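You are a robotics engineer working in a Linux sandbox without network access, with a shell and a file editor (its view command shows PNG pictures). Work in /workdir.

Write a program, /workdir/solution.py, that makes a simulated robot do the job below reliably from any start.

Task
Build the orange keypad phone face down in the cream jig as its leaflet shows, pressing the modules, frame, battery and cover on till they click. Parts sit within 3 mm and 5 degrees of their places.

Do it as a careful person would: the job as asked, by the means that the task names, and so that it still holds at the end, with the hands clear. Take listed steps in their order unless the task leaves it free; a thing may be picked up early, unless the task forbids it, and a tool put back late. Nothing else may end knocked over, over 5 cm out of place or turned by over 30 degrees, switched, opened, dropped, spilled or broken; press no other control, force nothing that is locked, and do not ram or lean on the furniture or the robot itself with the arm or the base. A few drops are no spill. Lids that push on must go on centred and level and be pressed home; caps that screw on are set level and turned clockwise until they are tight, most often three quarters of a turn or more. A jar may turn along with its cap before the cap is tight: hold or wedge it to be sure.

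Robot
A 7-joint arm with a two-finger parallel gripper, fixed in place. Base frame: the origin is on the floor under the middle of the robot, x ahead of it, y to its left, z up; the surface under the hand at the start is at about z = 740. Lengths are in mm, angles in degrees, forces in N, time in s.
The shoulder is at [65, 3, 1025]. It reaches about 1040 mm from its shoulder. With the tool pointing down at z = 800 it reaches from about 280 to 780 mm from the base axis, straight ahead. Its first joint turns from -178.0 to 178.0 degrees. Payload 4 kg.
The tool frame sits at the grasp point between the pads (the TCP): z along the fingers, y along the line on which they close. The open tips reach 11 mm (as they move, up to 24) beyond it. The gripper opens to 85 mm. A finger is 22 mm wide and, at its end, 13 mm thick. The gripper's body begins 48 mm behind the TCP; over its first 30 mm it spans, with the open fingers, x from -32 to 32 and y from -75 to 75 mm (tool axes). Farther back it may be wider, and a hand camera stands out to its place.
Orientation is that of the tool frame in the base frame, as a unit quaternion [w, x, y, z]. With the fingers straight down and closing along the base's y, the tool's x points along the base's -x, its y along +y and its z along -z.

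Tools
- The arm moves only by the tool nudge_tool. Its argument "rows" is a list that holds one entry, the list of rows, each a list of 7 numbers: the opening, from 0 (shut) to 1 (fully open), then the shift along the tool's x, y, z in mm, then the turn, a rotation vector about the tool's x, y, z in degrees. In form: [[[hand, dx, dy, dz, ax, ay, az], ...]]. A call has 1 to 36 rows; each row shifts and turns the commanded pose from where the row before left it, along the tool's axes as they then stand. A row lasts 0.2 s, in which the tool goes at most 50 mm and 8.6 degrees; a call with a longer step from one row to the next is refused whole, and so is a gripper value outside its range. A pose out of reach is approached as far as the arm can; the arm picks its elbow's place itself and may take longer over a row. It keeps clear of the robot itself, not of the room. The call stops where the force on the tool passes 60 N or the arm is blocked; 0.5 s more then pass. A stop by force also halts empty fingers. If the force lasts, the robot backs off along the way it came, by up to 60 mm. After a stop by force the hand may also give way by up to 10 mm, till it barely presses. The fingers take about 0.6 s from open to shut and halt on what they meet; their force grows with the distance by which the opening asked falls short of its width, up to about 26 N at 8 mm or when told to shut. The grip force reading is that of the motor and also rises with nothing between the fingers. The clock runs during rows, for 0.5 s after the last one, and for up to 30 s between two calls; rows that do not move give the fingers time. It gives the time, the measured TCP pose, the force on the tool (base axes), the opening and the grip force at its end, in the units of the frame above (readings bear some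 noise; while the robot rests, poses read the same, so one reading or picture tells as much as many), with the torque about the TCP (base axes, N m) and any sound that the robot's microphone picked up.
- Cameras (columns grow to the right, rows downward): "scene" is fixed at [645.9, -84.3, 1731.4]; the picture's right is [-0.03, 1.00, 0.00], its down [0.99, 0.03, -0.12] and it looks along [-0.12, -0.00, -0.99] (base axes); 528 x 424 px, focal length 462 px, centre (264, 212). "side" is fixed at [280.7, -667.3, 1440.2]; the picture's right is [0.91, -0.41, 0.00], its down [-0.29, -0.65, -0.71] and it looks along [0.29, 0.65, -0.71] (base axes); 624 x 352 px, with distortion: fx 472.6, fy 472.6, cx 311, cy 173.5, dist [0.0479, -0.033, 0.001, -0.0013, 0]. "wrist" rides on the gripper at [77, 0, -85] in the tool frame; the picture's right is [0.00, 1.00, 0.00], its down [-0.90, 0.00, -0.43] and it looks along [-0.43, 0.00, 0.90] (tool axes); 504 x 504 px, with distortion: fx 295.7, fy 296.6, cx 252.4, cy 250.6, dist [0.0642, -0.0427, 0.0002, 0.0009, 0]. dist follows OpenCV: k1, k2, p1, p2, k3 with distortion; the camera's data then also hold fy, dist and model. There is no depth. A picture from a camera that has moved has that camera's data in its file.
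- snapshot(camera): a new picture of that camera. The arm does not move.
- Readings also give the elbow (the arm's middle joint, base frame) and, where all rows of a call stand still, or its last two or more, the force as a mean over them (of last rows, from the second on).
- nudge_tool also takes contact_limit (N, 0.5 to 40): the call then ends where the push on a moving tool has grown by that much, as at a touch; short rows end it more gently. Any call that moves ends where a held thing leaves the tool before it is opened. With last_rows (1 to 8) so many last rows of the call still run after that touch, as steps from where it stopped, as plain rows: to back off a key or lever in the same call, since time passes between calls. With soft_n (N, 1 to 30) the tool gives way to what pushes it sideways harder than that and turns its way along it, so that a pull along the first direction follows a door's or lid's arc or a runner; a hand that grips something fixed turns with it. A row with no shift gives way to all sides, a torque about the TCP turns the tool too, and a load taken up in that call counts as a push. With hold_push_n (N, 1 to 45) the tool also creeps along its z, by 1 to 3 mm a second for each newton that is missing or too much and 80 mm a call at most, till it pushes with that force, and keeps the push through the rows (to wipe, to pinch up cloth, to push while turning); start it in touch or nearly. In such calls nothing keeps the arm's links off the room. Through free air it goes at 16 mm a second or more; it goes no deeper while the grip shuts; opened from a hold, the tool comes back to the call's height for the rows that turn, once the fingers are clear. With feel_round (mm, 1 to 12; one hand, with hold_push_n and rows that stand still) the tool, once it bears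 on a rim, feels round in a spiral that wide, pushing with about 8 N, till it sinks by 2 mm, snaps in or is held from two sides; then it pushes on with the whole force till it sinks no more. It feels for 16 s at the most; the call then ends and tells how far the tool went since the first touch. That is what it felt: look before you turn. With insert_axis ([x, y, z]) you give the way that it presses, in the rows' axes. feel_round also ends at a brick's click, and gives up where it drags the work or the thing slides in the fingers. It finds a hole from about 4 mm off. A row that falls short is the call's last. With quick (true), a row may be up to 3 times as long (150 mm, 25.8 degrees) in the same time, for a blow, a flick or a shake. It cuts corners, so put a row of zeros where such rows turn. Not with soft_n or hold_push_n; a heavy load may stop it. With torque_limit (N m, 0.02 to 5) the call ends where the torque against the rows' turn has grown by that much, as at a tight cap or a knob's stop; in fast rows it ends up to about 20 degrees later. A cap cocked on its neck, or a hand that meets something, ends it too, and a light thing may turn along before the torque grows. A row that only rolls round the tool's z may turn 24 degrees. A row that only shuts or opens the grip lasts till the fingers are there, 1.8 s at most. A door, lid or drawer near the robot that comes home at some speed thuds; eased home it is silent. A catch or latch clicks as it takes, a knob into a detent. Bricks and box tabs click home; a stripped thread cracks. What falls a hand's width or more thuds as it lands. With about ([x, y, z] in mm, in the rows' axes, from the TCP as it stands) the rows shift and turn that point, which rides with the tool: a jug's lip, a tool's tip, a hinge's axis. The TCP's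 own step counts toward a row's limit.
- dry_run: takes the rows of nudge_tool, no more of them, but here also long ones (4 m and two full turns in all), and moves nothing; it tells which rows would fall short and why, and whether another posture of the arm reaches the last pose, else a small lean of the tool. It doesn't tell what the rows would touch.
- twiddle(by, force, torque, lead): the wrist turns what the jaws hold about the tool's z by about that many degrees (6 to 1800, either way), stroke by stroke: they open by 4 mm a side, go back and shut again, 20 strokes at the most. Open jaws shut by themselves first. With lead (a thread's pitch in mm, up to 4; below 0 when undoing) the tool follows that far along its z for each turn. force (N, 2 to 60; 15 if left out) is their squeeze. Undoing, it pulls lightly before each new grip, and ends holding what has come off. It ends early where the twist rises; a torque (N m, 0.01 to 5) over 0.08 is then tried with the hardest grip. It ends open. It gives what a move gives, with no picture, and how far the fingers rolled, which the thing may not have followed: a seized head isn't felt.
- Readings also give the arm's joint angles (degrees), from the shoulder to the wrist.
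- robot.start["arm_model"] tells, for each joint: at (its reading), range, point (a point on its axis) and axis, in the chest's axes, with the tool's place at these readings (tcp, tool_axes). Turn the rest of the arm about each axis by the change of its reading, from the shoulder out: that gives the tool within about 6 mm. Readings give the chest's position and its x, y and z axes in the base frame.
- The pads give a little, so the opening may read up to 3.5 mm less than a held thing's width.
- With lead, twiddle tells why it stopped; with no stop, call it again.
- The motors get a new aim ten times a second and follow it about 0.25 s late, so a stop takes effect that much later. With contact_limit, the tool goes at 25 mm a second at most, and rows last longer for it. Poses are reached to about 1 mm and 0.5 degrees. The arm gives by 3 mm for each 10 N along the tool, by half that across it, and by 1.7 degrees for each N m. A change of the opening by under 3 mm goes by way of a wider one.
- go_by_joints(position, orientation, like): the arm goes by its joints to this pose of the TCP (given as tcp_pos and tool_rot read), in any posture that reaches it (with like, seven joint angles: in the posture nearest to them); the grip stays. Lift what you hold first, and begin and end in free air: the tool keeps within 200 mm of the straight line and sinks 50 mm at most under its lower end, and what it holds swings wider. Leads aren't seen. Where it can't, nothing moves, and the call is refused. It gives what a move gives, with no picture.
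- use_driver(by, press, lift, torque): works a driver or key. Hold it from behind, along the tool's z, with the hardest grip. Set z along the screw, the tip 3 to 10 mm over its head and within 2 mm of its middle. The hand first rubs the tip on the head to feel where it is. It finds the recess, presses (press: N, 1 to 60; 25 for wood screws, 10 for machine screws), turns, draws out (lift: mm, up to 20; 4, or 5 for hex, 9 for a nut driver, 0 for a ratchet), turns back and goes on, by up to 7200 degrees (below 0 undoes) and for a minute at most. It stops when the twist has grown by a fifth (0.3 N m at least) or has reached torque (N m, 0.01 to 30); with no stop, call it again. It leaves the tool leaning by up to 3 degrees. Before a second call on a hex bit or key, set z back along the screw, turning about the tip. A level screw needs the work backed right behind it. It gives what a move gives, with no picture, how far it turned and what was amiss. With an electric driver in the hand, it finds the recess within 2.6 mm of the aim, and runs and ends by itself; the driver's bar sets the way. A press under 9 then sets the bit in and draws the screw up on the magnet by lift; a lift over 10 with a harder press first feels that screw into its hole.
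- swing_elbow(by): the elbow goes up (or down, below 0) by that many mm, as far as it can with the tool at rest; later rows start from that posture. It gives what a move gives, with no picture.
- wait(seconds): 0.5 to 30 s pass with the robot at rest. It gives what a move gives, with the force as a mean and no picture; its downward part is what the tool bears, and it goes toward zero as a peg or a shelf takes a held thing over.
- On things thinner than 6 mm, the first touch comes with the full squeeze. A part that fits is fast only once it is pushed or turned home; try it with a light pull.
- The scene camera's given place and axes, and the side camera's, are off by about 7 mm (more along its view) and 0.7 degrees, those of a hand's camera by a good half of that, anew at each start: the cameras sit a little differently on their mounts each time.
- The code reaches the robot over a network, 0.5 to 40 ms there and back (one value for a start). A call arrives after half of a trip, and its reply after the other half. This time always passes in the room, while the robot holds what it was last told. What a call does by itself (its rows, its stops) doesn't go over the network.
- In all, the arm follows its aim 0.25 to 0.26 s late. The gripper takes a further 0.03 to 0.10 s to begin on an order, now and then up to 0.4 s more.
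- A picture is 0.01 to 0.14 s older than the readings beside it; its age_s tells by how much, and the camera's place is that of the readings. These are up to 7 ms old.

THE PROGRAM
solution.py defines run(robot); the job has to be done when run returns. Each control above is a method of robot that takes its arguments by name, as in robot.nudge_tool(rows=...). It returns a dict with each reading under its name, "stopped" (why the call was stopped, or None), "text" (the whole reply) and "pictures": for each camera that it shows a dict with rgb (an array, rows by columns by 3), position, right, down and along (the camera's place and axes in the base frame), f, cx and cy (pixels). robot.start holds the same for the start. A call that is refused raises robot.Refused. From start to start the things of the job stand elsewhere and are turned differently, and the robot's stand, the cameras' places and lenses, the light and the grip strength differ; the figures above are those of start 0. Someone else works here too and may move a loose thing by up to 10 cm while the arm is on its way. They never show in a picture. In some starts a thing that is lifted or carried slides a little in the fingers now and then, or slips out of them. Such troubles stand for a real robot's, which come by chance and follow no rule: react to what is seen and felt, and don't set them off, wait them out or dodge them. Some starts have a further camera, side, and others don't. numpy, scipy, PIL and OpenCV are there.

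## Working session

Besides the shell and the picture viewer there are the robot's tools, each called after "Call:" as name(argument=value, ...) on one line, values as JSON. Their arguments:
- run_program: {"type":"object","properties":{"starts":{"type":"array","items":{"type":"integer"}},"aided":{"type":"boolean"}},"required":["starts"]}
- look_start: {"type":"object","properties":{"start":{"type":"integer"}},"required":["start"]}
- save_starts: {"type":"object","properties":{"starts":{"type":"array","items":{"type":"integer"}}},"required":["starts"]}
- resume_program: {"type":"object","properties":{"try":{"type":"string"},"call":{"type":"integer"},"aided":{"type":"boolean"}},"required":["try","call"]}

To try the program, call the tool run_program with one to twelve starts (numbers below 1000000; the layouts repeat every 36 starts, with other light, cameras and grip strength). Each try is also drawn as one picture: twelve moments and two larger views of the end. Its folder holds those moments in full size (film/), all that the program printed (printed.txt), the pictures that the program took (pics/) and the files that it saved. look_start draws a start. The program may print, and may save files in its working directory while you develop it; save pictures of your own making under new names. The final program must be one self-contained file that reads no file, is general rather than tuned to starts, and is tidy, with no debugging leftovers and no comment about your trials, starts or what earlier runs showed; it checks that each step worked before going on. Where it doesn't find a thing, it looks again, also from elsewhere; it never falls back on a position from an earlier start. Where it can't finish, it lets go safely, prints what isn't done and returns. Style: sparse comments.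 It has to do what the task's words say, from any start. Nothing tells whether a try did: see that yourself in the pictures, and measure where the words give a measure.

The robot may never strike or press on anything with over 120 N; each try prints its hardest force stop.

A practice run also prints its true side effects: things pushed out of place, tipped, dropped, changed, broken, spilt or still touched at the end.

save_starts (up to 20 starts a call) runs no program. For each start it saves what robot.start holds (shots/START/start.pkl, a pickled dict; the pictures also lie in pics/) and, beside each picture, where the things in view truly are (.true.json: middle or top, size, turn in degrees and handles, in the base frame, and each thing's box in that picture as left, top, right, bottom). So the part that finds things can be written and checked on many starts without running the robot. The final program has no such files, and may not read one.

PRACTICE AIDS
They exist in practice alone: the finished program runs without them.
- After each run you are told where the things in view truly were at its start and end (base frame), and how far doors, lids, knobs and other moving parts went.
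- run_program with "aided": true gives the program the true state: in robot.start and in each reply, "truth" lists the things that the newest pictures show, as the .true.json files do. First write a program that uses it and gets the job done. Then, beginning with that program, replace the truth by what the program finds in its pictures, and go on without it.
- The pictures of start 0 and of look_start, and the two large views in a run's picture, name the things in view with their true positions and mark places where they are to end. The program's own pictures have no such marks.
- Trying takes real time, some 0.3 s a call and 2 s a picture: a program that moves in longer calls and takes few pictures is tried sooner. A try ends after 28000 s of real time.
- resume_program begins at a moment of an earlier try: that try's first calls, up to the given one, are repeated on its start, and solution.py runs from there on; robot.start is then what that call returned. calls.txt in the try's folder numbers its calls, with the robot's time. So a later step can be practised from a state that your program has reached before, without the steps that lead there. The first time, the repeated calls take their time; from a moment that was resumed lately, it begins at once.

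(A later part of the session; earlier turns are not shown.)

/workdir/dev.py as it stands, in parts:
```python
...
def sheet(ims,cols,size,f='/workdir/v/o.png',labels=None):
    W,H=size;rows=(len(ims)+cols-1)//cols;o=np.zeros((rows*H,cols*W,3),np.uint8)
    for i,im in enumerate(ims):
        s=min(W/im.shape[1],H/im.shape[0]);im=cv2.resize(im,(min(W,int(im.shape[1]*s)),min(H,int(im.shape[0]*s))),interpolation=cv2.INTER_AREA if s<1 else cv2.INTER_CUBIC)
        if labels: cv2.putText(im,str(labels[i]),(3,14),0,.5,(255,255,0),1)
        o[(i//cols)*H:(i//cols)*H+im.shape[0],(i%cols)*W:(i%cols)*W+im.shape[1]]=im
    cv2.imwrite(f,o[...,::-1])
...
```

View /workdir/v/o.png

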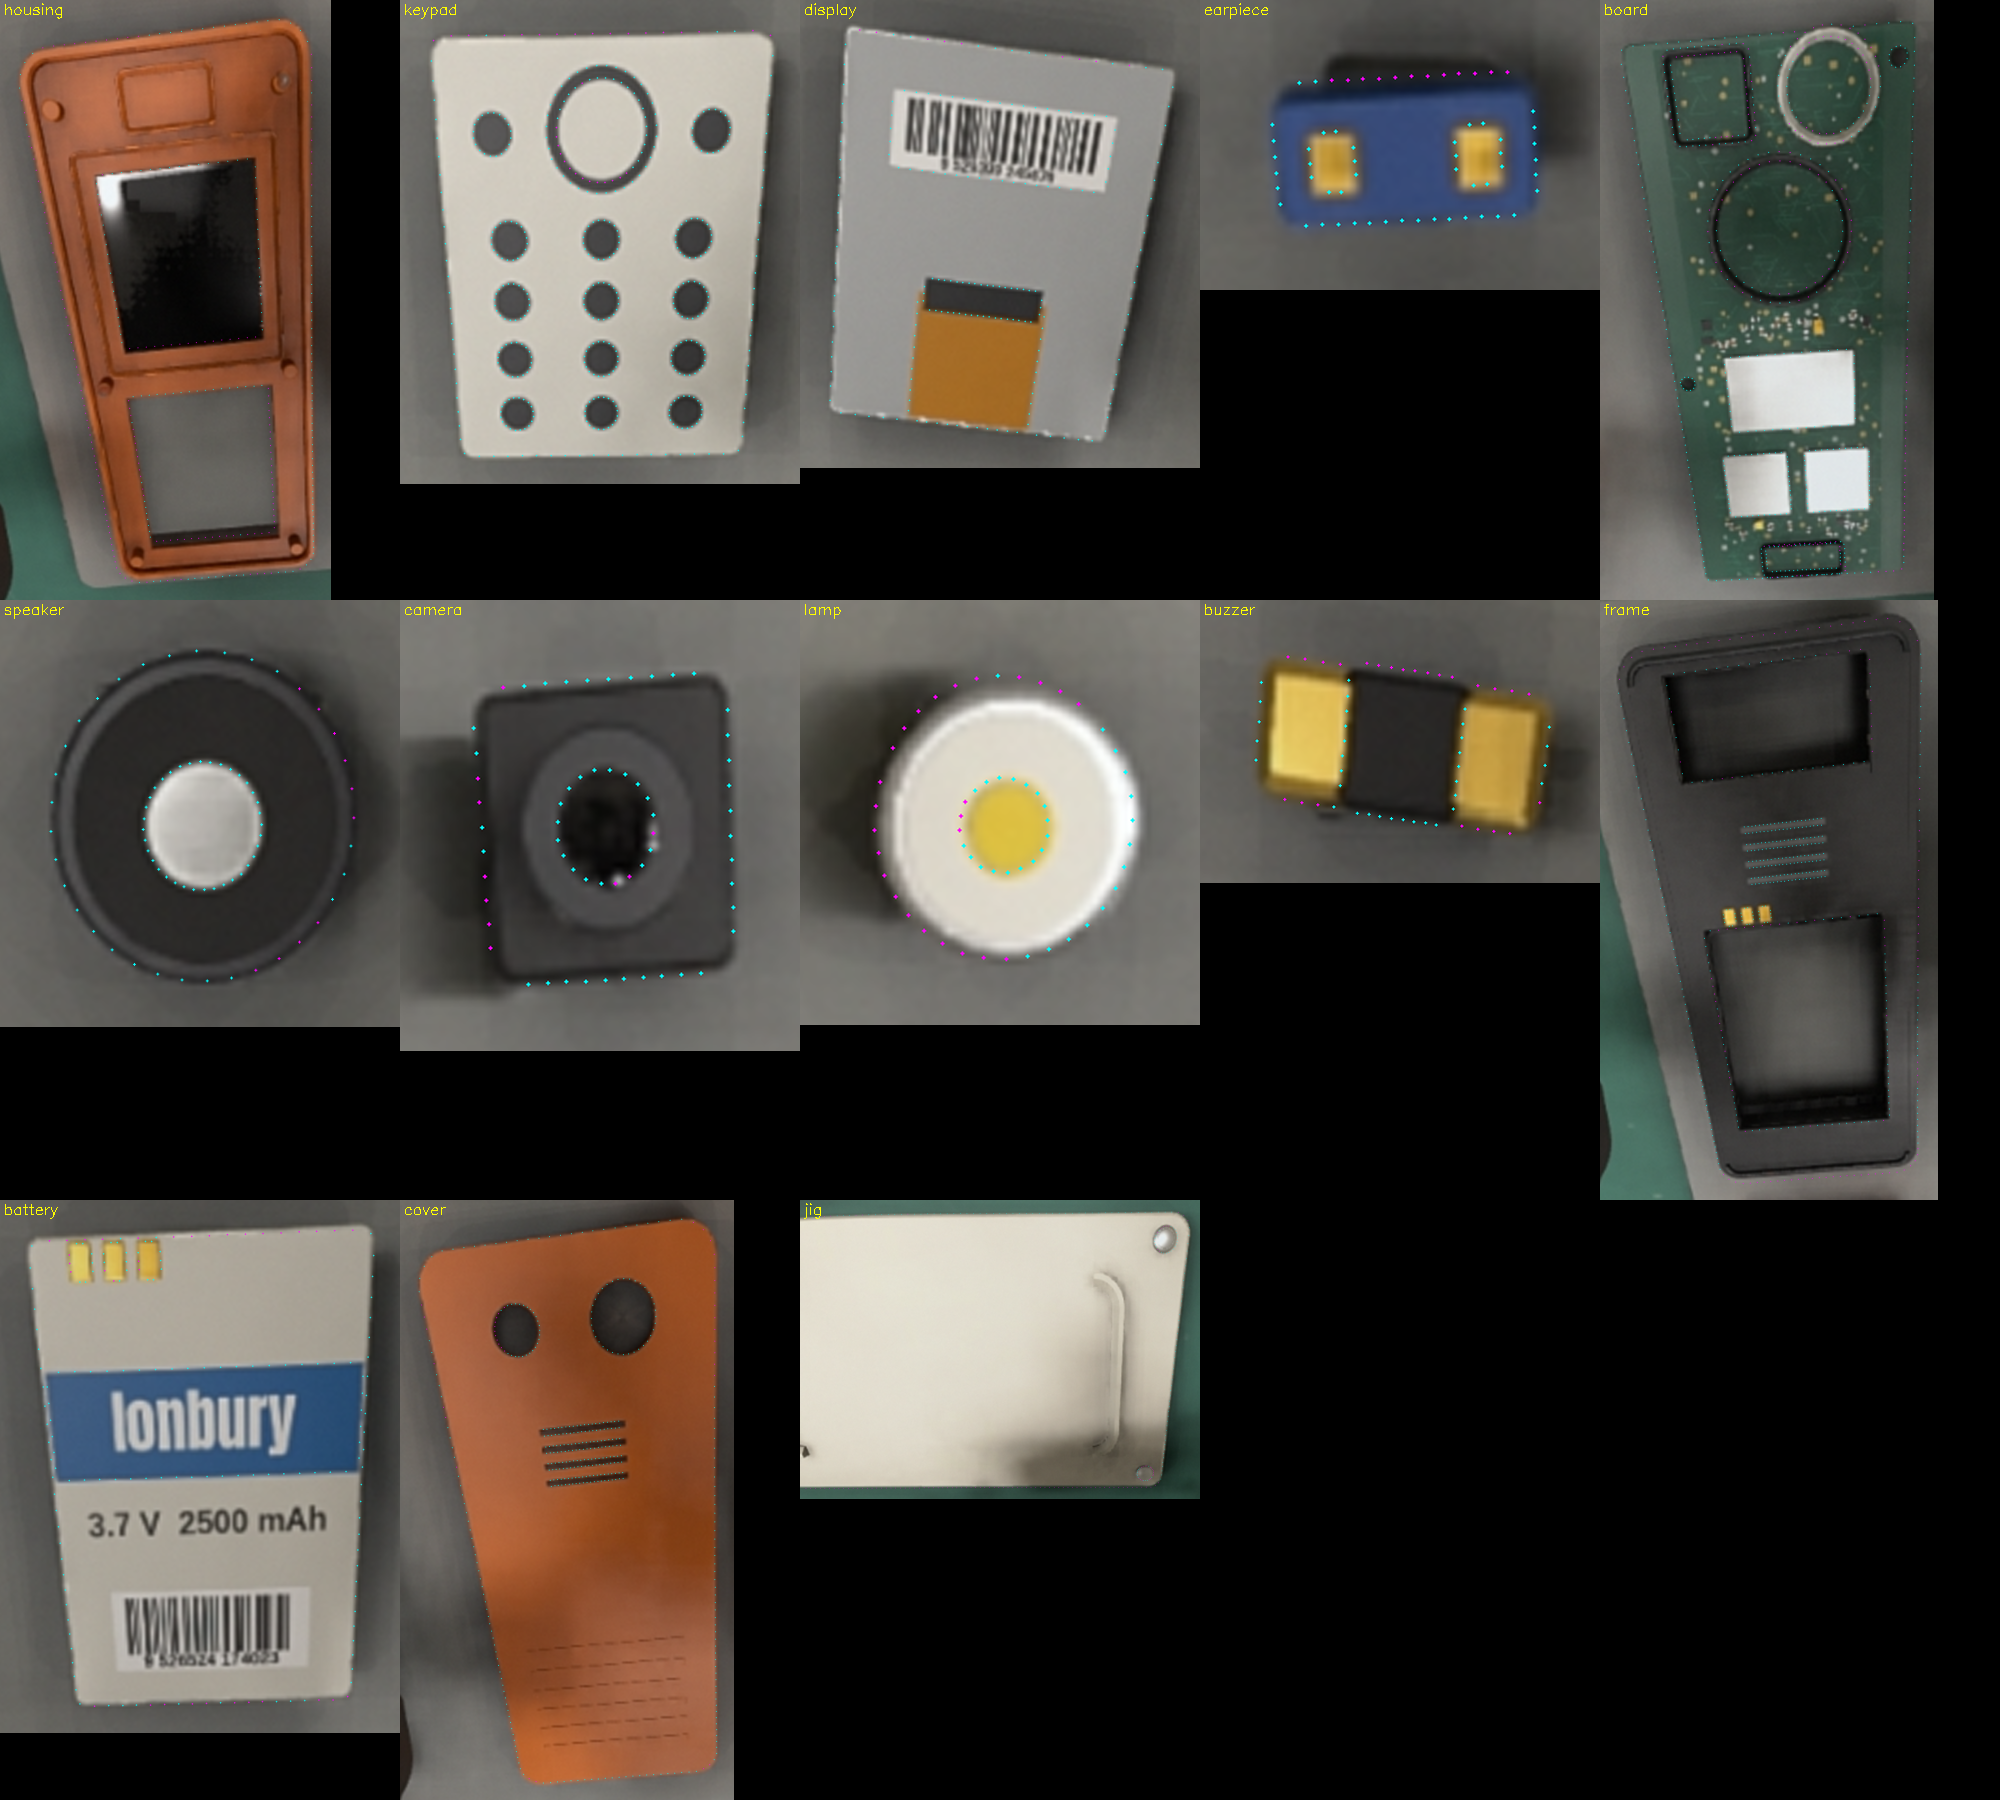

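```bash
cd /workdir; ls; cat src/a_head.py src/b_shapes.py src/c_view.py
```

```text
P1.pkl
ba.py
base.py
dev.py
geo.py
kin.py
off.py
pics
runs
shots
solution.py
src
start0
t.py
tab.py
v
"""Assembles the keypad phone in its jig, guided by the wrist camera and by touch.

Lengths are in mm and angles in degrees. A pose is a 4 x 4 matrix. A part's own frame has its
origin under its middle, y towards the phone's top end and z up.
"""
import math

import cv2
import numpy as np
from scipy.spatial.transform import Rotation


# ---------------------------------------------------------------- geometry

def pose(x=0.0, y=0.0, z=0.0, rx=0.0, ry=0.0, rz=0.0):
    T = np.eye(4)
    T[:3, :3] = Rotation.from_rotvec([rx, ry, rz], degrees=True).as_matrix()
    T[:3, 3] = x, y, z
    return T


def inv(T):
    return np.linalg.inv(T)


def apply(T, points):
    return np.asarray(points) @ T[:3, :3].T + T[:3, 3]


def turn_of(T):
    return Rotation.from_matrix(T[:3, :3]).as_rotvec(degrees=True)


def yaw_of(T):
    return math.degrees(math.atan2(T[1, 0] - T[0, 1], T[0, 0] + T[1, 1]))


def tilt_of(T):
    return math.degrees(math.acos(np.clip(T[2, 2], -1, 1)))


def wrap(angle, period=360):
    return (angle + period / 2) % period - period / 2


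def shifted(T, dx=0.0, dy=0.0, dz=0.0):
    return pose(dx, dy, dz) @ T


def gap(A, B):
    return float(np.linalg.norm(A[:2, 3] - B[:2, 3]))


# ---------------------------------------------------------------- what the things look like

COLOURS = {
    "orange": (205, 100, 40), "gold": (215, 165, 60), "blue": (55, 95, 175), "green": (50, 105, 75),
    "white": (215, 212, 203), "cream": (205, 198, 178), "grey": (140, 140, 140), "dark": (50, 50, 53),
    "metal": None, "gloss": None, "hole": None,
}


class Face:
    """A level rounded rectangle, with a wall that runs down from its edge."""

    def __init__(self, colour, x, y, z, w, h=None, r=0.0, wall=0.0, sharp=True):
        self.colour, self.x, self.y, self.z, self.wall, self.sharp = colour, x, y, z, wall, sharp
        self.w, self.h, self.r = (w, w, w / 2) if h is None else (w, h, r)

    def distance(self, xy):
        q = np.abs(xy - (self.x, self.y)) - (self.w / 2 - self.r, self.h / 2 - self.r)
        return np.linalg.norm(np.maximum(q, 0), axis=-1) + np.minimum(q.max(-1), 0) - self.r

    def outline(self, step):
        a, b = self.w / 2 - self.r, self.h / 2 - self.r
        trim = 0.0 if self.r else 0.6
        points, normals = [], []
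        for k, (along, out) in enumerate([(b, a), (a, b), (b, a), (a, b)]):
            n = np.array([math.cos(k * math.pi / 2), math.sin(k * math.pi / 2)])
            t = np.array([-n[1], n[0]])
            count = round(2 * (along - trim) / step)
            for s in (np.arange(count) + 0.5) / max(count, 1):
                points.append(n * (out + self.r) + t * (along - trim) * (2 * s - 1))
                normals.append(n)
            count = round(self.r * math.pi / 2 / step) if self.r > 1.4 else 0
            for s in (np.arange(count) + 0.5) / max(count, 1) * math.pi / 2:
                m = n * math.cos(s) + t * math.sin(s)
                points.append(n * out + t * along + m * self.r)
                normals.append(m)
        return np.array(points) + (self.x, self.y), np.array(normals)


class Shape:
    """Faces in painting order, the first one being the outline, and the edge points that they give."""

    def __init__(self, height, period, *faces):
        self.height, self.period, self.faces = height, period, faces
        self.w, self.h, self.top = faces[0].w, faces[0].h, faces[0].z
        rows = []
        for i, face in enumerate(faces):
            if not face.sharp:
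                continue
            step = float(np.clip((face.w + face.h) / 24, 0.8, 2.0))
            for p, n in zip(*face.outline(step)):
                if any(f.distance(p) < 0.3 for f in faces[i + 1:]):
                    continue
                beside = [f.colour for f in faces[:i] if f.distance(p + 0.7 * n) < 0]
                inner, outer = COLOURS[face.colour], COLOURS[beside[-1]] if beside else None
                change = np.subtract(outer, inner) if inner and outer else np.zeros(3)
                side = -1 if face.colour == "hole" else 1
                rows.append([*p, face.z, *(side * n), 0, *(side * change / (np.linalg.norm(change) + 1e-9)), face.wall, i])
        rows = np.array(rows)
        self.points, self.normals, self.changes = rows[:, :3], rows[:, 3:6], rows[:, 6:9]
        self.walls, self.owner = rows[:, 9], rows[:, 10].astype(int)

    def paint(self, xy):
        """Index of the face that shows at each place, -1 outside."""
        index = np.full(xy.shape[:-1], -1)
        for i, face in enumerate(self.faces):
            index[face.distance(xy) < 0] = i
        return index


SHAPES = {
    "jig": Shape(
        8, 360, Face("cream", 0, 0, 8, 96, 175, 5, wall=8),
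        *[Face("metal", x, y, 8.3, 7) for x in (-41, 41) for y in (-80.5, 80.5)],
        Face("grey", 0, -77.5, 8, 64, 5, sharp=False)),
    "housing": Shape(
        10, 360, Face("orange", 0, 0, 6, 56, 128, 7, wall=6),
        Face("hole", 0, -31.5, 1.5, 36, 46, wall=1.5), Face("gloss", 0, 23, 1.5, 34, 38)),
    "keypad": Shape(
        6, 360, Face("white", 0, 0, 6, 40, 50, 1.5, wall=2),
        *[Face("dark", x, y, 6, 4.6) for x in (-11.8, 0, 11.8) for y in (3.2, -4.2, -11.6, -19)],
        Face("dark", -13.3, 15, 6, 4.6), Face("dark", 13.3, 15, 6, 4.6),
        Face("dark", 0, 15.2, 6, 13.4), Face("white", 0, 15.2, 6, 11)),
    "display": Shape(
        4, 360, Face("grey", 0, 0, 4, 40, 46, wall=4), Face("white", 0, 13.3, 4, 27.8, 8.4),
        Face("orange", 0, -14.1, 4, 17.4, 17.6), Face("dark", 0, -5.5, 4, 16, 4)),
    "earpiece": Shape(
        4, 180, Face("blue", 0, 0, 4, 16, 8, 1, wall=4),
        Face("gold", -4.5, 0, 4, 2.8, 3.8), Face("gold", 4.5, 0, 4, 2.8, 3.8)),
    "board": Shape(
        3, 360, Face("green", 0, 0, 1.4, 51, 118, 1.5, wall=1.2),
        Face("metal", 0, -7, 2.2, 28, 18), Face("metal", -9.5, -30.5, 2.2, 15, 17), Face("metal", 9.5, -30.5, 2.2, 15, 17),
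        Face("hole", -22.7, -3.7, 1.4, 3.2), Face("hole", 22.7, 54, 1.4, 3.2),
        Face("dark", 0, 27, 2.5, 28), Face("green", 0, 27, 1.6, 24.8),
        Face("dark", -10.5, 50.5, 2.5, 15, 15, 1.5), Face("green", -10.5, 50.5, 1.6, 12.8, 12.8),
        Face("white", 10.5, 50.5, 2.5, 18), Face("green", 10.5, 50.5, 1.6, 14.8),
        Face("dark", 0, -53, 2.5, 21, 10, 1.5), Face("green", 0, -53, 1.6, 18.8, 7.8)),
    "speaker": Shape(7, 0, Face("dark", 0, 0, 5, 24, wall=5), Face("metal", 0, 0, 7, 9.2)),
    "buzzer": Shape(5, 180, Face("gold", 0, 0, 4.6, 18, 7, 1, wall=4.5), Face("dark", 0, 0, 5, 7.2, 7.4, wall=4)),
    "camera": Shape(8, 90, Face("dark", 0, 0, 6, 12, 12, 1, wall=6), Face("gloss", 0, 0, 8, 4.6)),
    "lamp": Shape(8, 0, Face("white", 0, 0, 7.5, 14, wall=7.5), Face("gold", 0, 0, 8, 4.8)),
    "frame": Shape(
        14, 360, Face("dark", 0, 0, 13, 56, 128, 7, wall=13),
        Face("hole", 0, -17, 13, 41, 57), Face("hole", 0, 51, 13, 37.5, 18),
        *[Face("gold", x, 14, 13, 2.6, 3.7) for x in (-14, -10, -6)],
        *[Face("grey", 0, y, 13, 18, 1.3) for y in (21.5, 25, 28.5, 32)]),
    "battery": Shape(
        9, 360, Face("white", 0, 0, 9, 40, 56, 1.5, wall=9), Face("blue", 0, 8.7, 9, 39, 12.2),
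        *[Face("gold", x, 25.8, 9, 2.6, 3.7) for x in (-14, -10, -6)],
        Face("grey", 0, -16.5, 9, 23, 8, sharp=False)),
    "cover": Shape(
        4, 360, Face("orange", 0, 0, 4, 56, 128, 7, wall=4),
        Face("hole", -10.5, 50, 4, 9, wall=1), Face("hole", 10.5, 50, 4, 12.6, wall=1),
        *[Face("dark", 0, y, 4, 18, 1.3) for y in (20.5, 24, 27.5, 31)]),
}


# ---------------------------------------------------------------- wrist pictures

CAMERA = np.array([[0, -0.9028, -0.43, 77], [1, 0, 0, 0], [0, -0.43, 0.9028, -85], [0, 0, 0, 1]])


def tip_reach(opening):
    """How far the fingertips reach beyond the TCP."""
    return float(np.interp(opening, [0, 12.5, 25, 38, 51, 58, 65, 75, 85.4],
                           [23.9, 24.2, 23.8, 22.7, 20.8, 19.5, 17.7, 14.7, 10.7]))


class Mount:
    """Where the camera really sits, relative to its stated place."""

    def __init__(self):
        self.error = np.eye(4)


class View:
    def __init__(self, picture, tcp, opening, mount):
        u, _, vt = np.linalg.svd(np.array([picture["right"], picture["down"], picture["along"]]).T)
        self.tool = pose(*tcp)
        self.tool[:3, :3] = u @ vt @ CAMERA[:3, :3].T
        self.opening, self.mount = opening, mount
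        self.focal = np.array([picture["f"], picture.get("fy", picture["f"])])
        self.centre = np.array([picture["cx"], picture["cy"]]) - 0.5
        self.dist = picture.get("dist", np.zeros(5))
        self.image = cv2.GaussianBlur(np.asarray(picture["rgb"], np.float32), (0, 0), 0.7)

    @property
    def camera(self):
        return self.tool @ CAMERA @ self.mount.error

    def project(self, points):
        q = apply(inv(self.camera), points)
        depth = np.maximum(q[..., 2], 1e-3)
        x, y = np.clip(q[..., 0] / depth, -1.3, 1.3), np.clip(q[..., 1] / depth, -1.3, 1.3)
        k1, k2, p1, p2 = self.dist[:4]
        r = x * x + y * y
        g = 1 + r * (k1 + r * k2)
        return np.stack([x * g + 2 * p1 * x * y + p2 * (r + 2 * x * x),
                         y * g + 2 * p2 * x * y + p1 * (r + 2 * y * y)], -1) * self.focal + self.centre

    def sees(self, points, margin=1.0):
        """Which points lie in the picture and not behind the hand."""
        uv = self.project(points)
        rows, cols = self.image.shape[:2]
        seen = (uv[..., 0] > 4) & (uv[..., 0] < cols - 5) & (uv[..., 1] > 4) & (uv[..., 1] < rows * 0.86)
        eye = (CAMERA @ self.mount.error)[:3, 3]
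        ray = apply(inv(self.tool), points) - eye
        half, tip = self.opening / 2, tip_reach(self.opening)
        for x in (11, 4, -4, -11):
            s = (x + margin * np.sign(x) - eye[0]) / np.minimum(ray[..., 0], -1e-6)
            y, rise = np.abs(eye[1] + s * ray[..., 1]), tip - eye[2] - s * ray[..., 2]
            seen &= ~((s < 1) & (rise > -margin) & (y > half - margin) & (y < half + 9 + margin + 1.2 * np.maximum(rise, 0)))
        return seen

    def sample(self, uv):
        uv = uv.astype(np.float32)
        return cv2.remap(self.image, uv[..., 0], uv[..., 1], cv2.INTER_CUBIC, borderMode=cv2.BORDER_REPLICATE)


class Edges:
    """The edges that a view shows next to those of a shape at a given pose."""

    def __init__(self, view, shape, T, reach, covered=None):
        eye = apply(inv(T), view.camera[:3, 3])
        points = shape.points.copy()
        facing = np.einsum("ij,ij->i", eye - points, shape.normals) > 0
        points[facing, 2] -= shape.walls[facing]
        keep = view.sees(apply(T, points))
        if covered is not None:
            keep &= ~covered(apply(T, points), view)
        self.view, self.points, self.owner = view, points[keep], shape.owner[keep]
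        self.share = keep.mean()
        if not keep.any():
            self.pixels, self.across, self.weight = np.zeros((0, 2)), np.zeros((0, 2)), np.zeros(0)
            return
        normals, changes = shape.normals[keep], shape.changes[keep]
        uv = view.project(apply(T, self.points))
        along = view.project(apply(T, self.points + 0.1 * np.cross([0, 0, 1], normals))) - uv
        along /= np.linalg.norm(along, axis=1, keepdims=True) + 1e-9
        self.across = along[:, ::-1] * (1, -1)
        outward = view.project(apply(T, self.points + 0.1 * normals)) - uv
        self.across *= np.sign(np.einsum("ij,ij->i", outward, self.across))[:, None]

        steps = np.arange(-reach - 1, reach + 1.01, 0.5)
        line = uv[:, None] + steps[None, :, None] * self.across[:, None]
        profile = sum(view.sample(line + k * along[:, None]) for k in (-0.8, 0, 0.8)) / 3
        slope = profile[:, 2:] - profile[:, :-2]
        known = changes.any(axis=1)[:, None]
        strength = np.where(known, np.einsum("ijk,ik->ij", slope, changes), np.linalg.norm(slope, axis=2))
        before, here, after = strength[:, :-2], strength[:, 1:-1], strength[:, 2:]
        offsets = steps[2:-2] + 0.25 * (before - after) / np.minimum(before - 2 * here + after, -1e-6)
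        peak = (here >= before) & (here > after) & (here > 4)
        merit = np.where(peak, np.sqrt(np.abs(here)) * np.exp(-0.5 * (steps[2:-2] / (0.7 * reach)) ** 2), 0)
        best = np.arange(len(uv)), merit.argmax(axis=1)
        self.weight = np.where(peak[best], np.minimum(here[best] / 25, 1), 0)
        self.pixels = uv + np.where(peak[best], offsets[best], 0)[:, None] * self.across

    def misfit(self, T):
        return np.einsum("ij,ij->i", self.view.project(apply(T, self.points)) - self.pixels, self.across)


def solve(misfit, weight, slack, softness, prior=None):
    """Robust Gauss-Newton from zero. slack is each unknown's expected spread about prior."""
    slack = np.asarray(slack, float)
    prior = np.zeros(len(slack)) if prior is None else prior
    x, free = np.zeros(len(slack)), np.flatnonzero(slack)
    r = misfit(x)
    J = np.stack([(misfit(0.01 * np.eye(len(x))[i]) - r) / 0.01 for i in free], axis=1)
    for _ in range(6):
        w = weight / (1 + ((r + J @ x[free]) / softness) ** 2) ** 2
        normal = J.T @ (J * w[:, None]) + np.diag(slack[free] ** -2)
        x[free] = np.linalg.solve(normal, prior[free] / slack[free] ** 2 - J.T @ (w * r))
    return x


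LEVEL = (50, 50, 0, 0, 0, 50)
FREE = (50, 50, 20, 20, 20, 50)


def fit(views, shape, T, slack=LEVEL, reaches=(6, 4, 3, 2, 1.5, 1.5), covered=None):
    """Refines a pose on the pictures' edges. Returns it with the share of edges that agree."""
    slack = np.array(slack, float)
    slack[5] *= shape.period > 0
    lift = pose(z=shape.top)
    start, agree = T, np.zeros(0)
    for reach in reaches:
        found = [Edges(view, shape, T, reach, covered) for view in views]
        weight = np.concatenate([e.weight for e in found])
        if np.count_nonzero(weight) < 12 or max(e.share for e in found) < 0.2:
            return T, 0.0

        def moved(x, T=T):
            return T @ lift @ pose(*x) @ inv(lift)

        def misfit(x):
            return np.concatenate([e.misfit(moved(x)) for e in found])

        back = inv(T @ lift) @ start @ lift
        x = solve(misfit, weight, slack, 0.6 * reach, np.r_[back[:3, 3], turn_of(back)])
        agree = (np.abs(misfit(x)) < 0.8) & (weight > 0)
        T = moved(x)
    return T, float(agree.mean())
```

```bash
cd /workdir; cat dev.py geo.py base.py solution.py tab.py; ls runs runs/010_start1 | head -100
```

```text
import pickle,glob,os,sys,json,time
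_src=''.join(open(f).read() for f in sorted(glob.glob('/workdir/src/[a-y]_*.py')))
exec(compile(_src,'src','exec'))
np.set_printoptions(precision=2,suppress=True,linewidth=160)
def loadview(f,mount):
    d=pickle.load(open(f,'rb'));v=View(d['pictures']['wrist'],d['arm']['tcp_pos'],d['arm']['width'],mount);v.name=os.path.basename(f)[:-4];v.rgb=d['pictures']['wrist']['rgb'];v.truth=d.get('truth');return v
def overlay(v,items,scale=3,crop=True,size=None):
    im=cv2.resize(v.rgb,None,fx=scale,fy=scale,interpolation=cv2.INTER_CUBIC);U=[]
    for sh,T in items:
        e=Edges(v,sh,T,1.5)
        if not len(e.points): continue
        uv=v.project(apply(T,e.points));ok=(abs(e.misfit(T))<.8)&(e.weight>0);U.append(uv)
        for p,k in zip((uv+.5)*scale-.5,ok): cv2.circle(im,(int(round(p[0])),int(round(p[1]))),1,(0,255,255) if k else (255,0,255),-1)
    if crop and U:
        U=np.concatenate(U);a=np.maximum(U.min(0)-10,0)*scale;b=(U.max(0)+10)*scale;im=im[int(a[1]):int(b[1]),int(a[0]):int(b[0])]
    return im
def sheet(ims,cols,size,f='/workdir/v/o.png',labels=None):
    W,H=size;rows=(len(ims)+cols-1)//cols;o=np.zeros((rows*H,cols*W,3),np.uint8)
    for i,im in enumerate(ims):
        s=min(W/im.shape[1],H/im.shape[0]);im=cv2.resize(im,(min(W,int(im.shape[1]*s)),min(H,int(im.shape[0]*s))),interpolation=cv2.INTER_AREA if s<1 else cv2.INTER_CUBIC)
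        if labels: cv2.putText(im,str(labels[i]),(3,14),0,.5,(255,255,0),1)
        o[(i//cols)*H:(i//cols)*H+im.shape[0],(i%cols)*W:(i%cols)*W+im.shape[1]]=im
    cv2.imwrite(f,o[...,::-1])
NAMES={'front housing':'housing','rubber keypad':'keypad','display module':'display','earpiece':'earpiece','main board':'board','round loudspeaker':'speaker','camera block':'camera','torch lamp':'lamp','buzzer motor':'buzzer','middle frame':'frame','block battery':'battery','battery cover':'cover'}
from dev import *
from tab import truth
from scipy.optimize import least_squares
m=Mount();m.error=pose(-0.45,4.91,-0.12,-0.5,-0.415,0.133)
vs=[loadview(f,m) for f in sorted(glob.glob('runs/010_start1/*_?.pkl')) if 'fing' not in f]
P={NAMES[n]:pose(t['centre'][0],t['centre'][1],752,0,0,t['yaw']) for n,t in truth(1).items() if n in NAMES}
P['cover'][2,3]=751.4;P['jig']=pose(566.5,84.5,740,0,0,-90)
ims=[];lab=[]
for n,T in P.items():
    sh=SHAPES[n]
    use=[v for v in vs if v.camera[2,3]<900 and gap(v.camera,T)<110 and v.sees(apply(T,sh.points)).mean()>.45]
    T,q=fit(use,sh,T,reaches=(8,6,4,3,2,1.5,1.5));P[n]=T
    print(n,len(use),T[:3,3],round(yaw_of(T),2),round(q,2))
    D=[]
    for v in use:
        T1,q=fit([v],sh,T);d=inv(T)@T1;D.append([d[0,3],d[1,3],yaw_of(d),q])
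    D=np.array(D);print('     per view sd',D[:,:3].std(0),'q',D[:,3].min().round(2))
    v=min(use,key=lambda v:gap(shifted(v.camera,-20),T));ims.append(overlay(v,[(sh,T)],5));lab.append(n)
    if '-g' in sys.argv:
      E=[Edges(v,sh,T,2.5) for v in use]
      for i,f in enumerate(sh.faces):
        if not f.sharp or (n=='keypad' and 1<i<12): continue
        def res(x):
            o=[]
            for e in E:
                k=e.owner==i;p=e.points[k].copy()
                p[:,0]=f.x+x[0]+(p[:,0]-f.x)*(1+x[2]/f.w);p[:,1]=f.y+x[1]+(p[:,1]-f.y)*(1+x[3]/f.h)
                top=abs(p[:,2]-f.z)<1e-6;p[top,2]+=x[4];p[~top,2]+=x[5]
                o.append(np.einsum('ij,ij->i',e.view.project(apply(T,p))-e.pixels[k],e.across[k])*np.sqrt(e.weight[k]))
            return np.r_[np.concatenate(o),x*.3]
        x=least_squares(res,np.zeros(6),loss='cauchy',f_scale=.4).x
        print('        %-6s x %.2f y %.2f z %.2f w %.2f h %.2f foot %.2f   d'%(f.colour,f.x+x[0],f.y+x[1],f.z+x[4],f.w+x[2],f.h+x[3],f.z-f.wall+x[5]),x)
sheet(ims,5,(400,600),labels=lab)
pickle.dump(P,open('P1.pkl','wb'))
import math, pickle
import numpy as np
import cv2
from scipy.spatial.transform import Rotation as Rot

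def quat_R(q):
    return Rot.from_quat([q[1], q[2], q[3], q[0]]).as_matrix()
def Rz(a):
    return Rot.from_euler('z', a, degrees=True).as_matrix()
DOWN = np.diag([-1.0, 1.0, -1.0])
CAMP = np.array([77.0, 0, -85.0])

class Arm:
    def __init__(s, robot):
        s.robot = robot; s.r = robot.start; s.hand = min(1.0, s.r['width'] / 85); s.n = 0; s.log=[]
    @property
    def p(s): return np.array(s.r['tcp_pos'], float)
    @property
    def R(s): return quat_R(s.r['tool_rot'])
    def rows(s, p, R, step=40, turn=8, hand=None):
        p0, R0 = s.p, s.R
        rv = Rot.from_matrix(R0.T @ R).as_rotvec()
        n = max(1, math.ceil(np.linalg.norm(p - p0) / step), math.ceil(np.degrees(np.linalg.norm(rv)) / turn))
        out = []
        for i in range(n):
            Ri = R0 @ Rot.from_rotvec(rv * i / n).as_matrix()
            out.append([s.hand if hand is None else hand, *(Ri.T @ (p - p0) / n), *np.degrees(rv / n)])
        return [[float(v) for v in r] for r in out]
    def nudge(s, rows, **k):
        s.r = s.robot.nudge_tool(rows=[rows], **k); s.hand = rows[-1][0]
        return s.r
    def go(s, p, R, **k):
        rows = s.rows(np.array(p, float), R, **k)
        for i in range(0, len(rows), 36):
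            s.nudge(rows[i:i + 36])
        return s.r
    def snap(s, name, cam='wrist'):
        r = s.robot.snapshot(camera=cam)
        d = dict(r); d['arm'] = {k: v for k, v in s.r.items() if k != 'pictures'}
        pickle.dump(d, open(name + '.pkl', 'wb'))
        return r
import math, pickle
import numpy as np
import cv2
from scipy.spatial.transform import Rotation as Rot

def quat_R(q):
    return Rot.from_quat([q[1], q[2], q[3], q[0]]).as_matrix()
def Rz(a):
    return Rot.from_euler('z', a, degrees=True).as_matrix()
DOWN = np.diag([-1.0, 1.0, -1.0])
CAMP = np.array([77.0, 0, -85.0])

class Arm:
    def __init__(s, robot):
        s.robot = robot; s.r = robot.start; s.hand = min(1.0, s.r['width'] / 85); s.n = 0; s.log=[]
    @property
    def p(s): return np.array(s.r['tcp_pos'], float)
    @property
    def R(s): return quat_R(s.r['tool_rot'])
    def rows(s, p, R, step=40, turn=8, hand=None):
        p0, R0 = s.p, s.R
        rv = Rot.from_matrix(R0.T @ R).as_rotvec()
        n = max(1, math.ceil(np.linalg.norm(p - p0) / step), math.ceil(np.degrees(np.linalg.norm(rv)) / turn))
        out = []
        for i in range(n):
            Ri = R0 @ Rot.from_rotvec(rv * i / n).as_matrix()
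            out.append([s.hand if hand is None else hand, *(Ri.T @ (p - p0) / n), *np.degrees(rv / n)])
        return [[float(v) for v in r] for r in out]
    def nudge(s, rows, **k):
        s.r = s.robot.nudge_tool(rows=[rows], **k); s.hand = rows[-1][0]
        return s.r
    def go(s, p, R, **k):
        rows = s.rows(np.array(p, float), R, **k)
        for i in range(0, len(rows), 36):
            s.nudge(rows[i:i + 36])
        return s.r
    def snap(s, name, cam='wrist'):
        r = s.robot.snapshot(camera=cam)
        d = dict(r); d['arm'] = {k: v for k, v in s.r.items() if k != 'pictures'}
        pickle.dump(d, open(name + '.pkl', 'wb'))
        return r

def run(robot):
    a = Arm(robot)
    T = {t['name']: np.array(t['centre']) for t in robot.start['truth']}
    a.r = robot.go_by_joints(position=[520, 70, 950], orientation=[0, 1, 0, 0], like=[5, 35, 0, 80, 0, 65, -5])
    jig = np.array([565., 70, 746])
    def view(name, tgt, yaw, h, off, tilt=0):
        R = Rz(180 + yaw) @ DOWN @ Rot.from_euler('y', tilt, degrees=True).as_matrix()
        cam = tgt + np.array([0, 0, h]) + Rz(yaw) @ np.array([off, 0, 0])
        p = cam - R @ CAMP
        p[2] = max(p[2], 790)
        a.go(p, R)
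        r = a.nudge([[1, 0, 0, 0, 0, 0, 0]])
        print(name, p.round(1), r['tcp_pos'], r['tool_rot'], r['stopped'], r['joint angles'])
        a.snap(name)
    X = np.array([35., 0, 0])
    tg = {'jigA': jig - X * 1.6, 'jigB': jig + X * 1.6, 'boardA': T['main board'] - X, 'boardB': T['main board'] + X, 'housA': T['front housing'] - X, 'housB': T['front housing'] + X, 
          'frameA': T['middle frame'] - X, 'frameB': T['middle frame'] + X, 'coverA': T['battery cover'] - X, 'coverB': T['battery cover'] + X, 
          'key': T['rubber keypad'], 'disp': T['display module'], 'bat': T['block battery'], 'spk': T['round loudspeaker'],'ear': np.array([645., -45, 755]), 'lamp': np.array([646., -122, 755])}
    for n, t in tg.items(): view(n + '_0', t, 0, 120, 15)
    for n, t in reversed(tg.items()): view(n + '_1', t, 90, 120, 45)
    view('mid_1', jig, 90, 300, 50)
    view('mid_0', jig, 0, 300, 50)
    view('mid_3', jig, 0, 250, 100, -20)
    view('mid_4', jig, 0, 250, -50, 20)
    view('mid_2', jig, -90, 300, 50)
    for n, t in tg.items(): view(n + '_2', t, -90, 120, 45)
    view('mid_5', jig, -150, 200, 50)
    a.go([560, 70, 900], Rz(180) @ DOWN)
    for h in (0.7, 0.45, 0.15, 0):
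        a.nudge([[h, 0, 0, 0, 0, 0, 0]] * 2); a.snap('fing_%d' % (h * 100))
import json,pickle,numpy as np
def truth(i):
    T={}
    for c in ['scene','wrist','side']:
        try: d=json.load(open(f'shots/{i}/pics/000_{c}.true.json'))
        except: continue
        for t in d['things']: T.setdefault(t['name'],t)
    return T
if __name__=='__main__':
    names=[]
    for i in range(36):
        for n in truth(i):
            if n not in names: names.append(n)
    for n in names:
        print(n)
        for i in range(36):
            t=truth(i).get(n)
            if t and (n in('middle frame','shell board','module board') or i<6 or t['tilt']): print('  ',i,t['centre'],t['size'],t['yaw'],t['tilt'],t['foot_top_z'],[k for k in t if k not in('name','centre','size','yaw','tilt','foot_top_z','box')])
    for i in range(36):
        d=pickle.load(open(f'shots/{i}/start.pkl','rb'))
        print(i,d['tcp_pos'],d['tool_rot'],d['joint angles'],list(d['pictures']),d['chest position'],d['pictures']['wrist']['f'],d['pictures']['wrist']['rgb'].shape)
runs:
003_start1
004_start0
005_start1
006_start1
007_start1
008_start1
009_start1
010_start1

runs/010_start1:
bat_0.pkl
bat_1.pkl
bat_2.pkl
boardA_0.pkl
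boardA_1.pkl
boardA_2.pkl
boardB_0.pkl
boardB_1.pkl
boardB_2.pkl
calls.txt
coverA_0.pkl
coverA_1.pkl
coverA_2.pkl
coverB_0.pkl
coverB_1.pkl
coverB_2.pkl
disp_0.pkl
disp_1.pkl
disp_2.pkl
ear_0.pkl
ear_1.pkl
ear_2.pkl
film
film.png
fing_0.pkl
fing_15.pkl
fing_45.pkl
fing_70.pkl
frameA_0.pkl
frameA_1.pkl
frameA_2.pkl
frameB_0.pkl
frameB_1.pkl
frameB_2.pkl
housA_0.pkl
housA_1.pkl
housA_2.pkl
housB_0.pkl
housB_1.pkl
housB_2.pkl
jigA_0.pkl
jigA_1.pkl
jigA_2.pkl
jigB_0.pkl
jigB_1.pkl
jigB_2.pkl
key_0.pkl
key_1.pkl
key_2.pkl
lamp_0.pkl
lamp_1.pkl
lamp_2.pkl
mid_0.pkl
mid_1.pkl
mid_2.pkl
mid_3.pkl
mid_4.pkl
mid_5.pkl
pics
printed.txt
solution.py
spk_0.pkl
spk_1.pkl
spk_2.pkl
```

```bash
cd /workdir; python3 -c "
from dev import *
ims=[pickle.load(open('runs/010_start1/%s.pkl'%n,'rb'))['pictures']['wrist']['rgb'] for n in ['mid_0','jigA_0','jigB_0','housA_0','housB_0','boardB_0']]
sheet(ims,3,(650,650),'v/o.png')
"; cat shots/1/pics/000_scene.true.json | head -c 2500; ls start0/pics shots/1/pics
```

```text
{"time_s": 0.0, "things": [{"name": "front housing", "centre": [535.0, 276.0, 757.0], "size": [56.0, 128.0, 10.0], "yaw": -84.0, "tilt": 0, "foot_top_z": [752.0, 762.0], "box": [234, 119, 302, 159]}, {"name": "rubber keypad", "centre": [484.0, -48.0, 755.0], "size": [40.0, 50.0, 6.0], "yaw": -90.0, "tilt": 0, "foot_top_z": [752.0, 758.0], "box": [172, 273, 203, 301]}, {"name": "display module", "centre": [480.0, -128.0, 754.0], "size": [40.0, 46.0, 4.0], "yaw": -97.0, "tilt": 0, "foot_top_z": [752.0, 756.0], "box": [155, 312, 187, 342]}, {"name": "earpiece", "centre": [620.0, -40.0, 754.0], "size": [16.0, 8.0, 4.0], "yaw": -88.0, "tilt": 0, "foot_top_z": [752.0, 756.0], "box": [253, 302, 259, 311]}, {"name": "main board", "centre": [544.0, 187.0, 754.0], "size": [51.0, 118.0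, 3.0], "yaw": -86.0, "tilt": 0, "foot_top_z": [752.0, 755.0], "box": [225, 163, 289, 202]}, {"name": "round loudspeaker", "centre": [559.0, -52.0, 755.0], "size": [24.0, 24.0, 7.0], "yaw": -93.0, "tilt": 0, "foot_top_z": [752.0, 759.0], "box": [217, 296, 230, 309]}, {"name": "camera block", "centre": [647.0, -96.0, 756.0], "size": [12.0, 12.0, 8.0], "yaw": -87.0, "tilt": 0, "foot_top_z": [752.0, 760.0], "box": [257, 336, 264, 344]}, {"name": "torch lamp", "centre": [645.0, -148.0, 756.0], "size": [14.0, 14.0, 8.0], "yaw": -93.0, "tilt": 0, "foot_top_z": [752.0, 760.0], "box": [246, 362, 254, 371]}, {"name": "buzzer motor", "centre": [670.0, -42.0, 755.0], "size": [18.0, 7.0, 5.0], "yaw": -98.0, "tilt": 0, "foot_top_z": [752.0, 757.0], "box": [277, 311, 284, 321]}, {"name": "middle frame", "centre": [694.0, 292.0, 759.0], "size": [56.0, 128.0, 14.0], "yaw": -84.0, "tilt": 0, "foot_top_z": [752.0, 766.0], "box": [312, 135, 382, 177]}, {"name": "block battery", "centre": [565.0, -132.0, 757.0], "size": [40.0, 56.0, 9.0], "yaw": -89.0, "tilt": 0, "foot_top_z": [752.0, 761.0], "box": [195, 329, 230, 360]}, {"name": "battery cover", "centre": [703.0, 203.0, 754.0], "size": [56.0, 128.0, 4.0], "yaw": -84.0, "tilt": 0, "foot_top_z": [751.0, 756.0], "box": [303, 180, 372, 222]}, {"name": "module board", "centre": [577.0, -93.0, 746.0], "size": [170.0, 272.0, 12.0], "yaw": -93.0, "tilt": 0, "foot_top_z": [740.0, 752.0], "box": [144, 259, 308, 395]}, {"name": "shell board", "centre": [619.0, 240.0, 746.0], "size": [180.0, 312.0, 12.0], "yaw": -84.0, "tilt": 0, "foot_top_z": [740.0, 752.0], "box": [215, 111, 387, 232]}]}shots/1/pics:
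000_scene.json
000_scene.png
000_scene.true.json
000_side.json
000_side.png
000_side.true.json
000_wrist.json
000_wrist.png
000_wrist.true.json

start0/pics:
000_scene.json
000_scene.png
000_side.json
000_side.png
000_wrist.json
000_wrist.png
```

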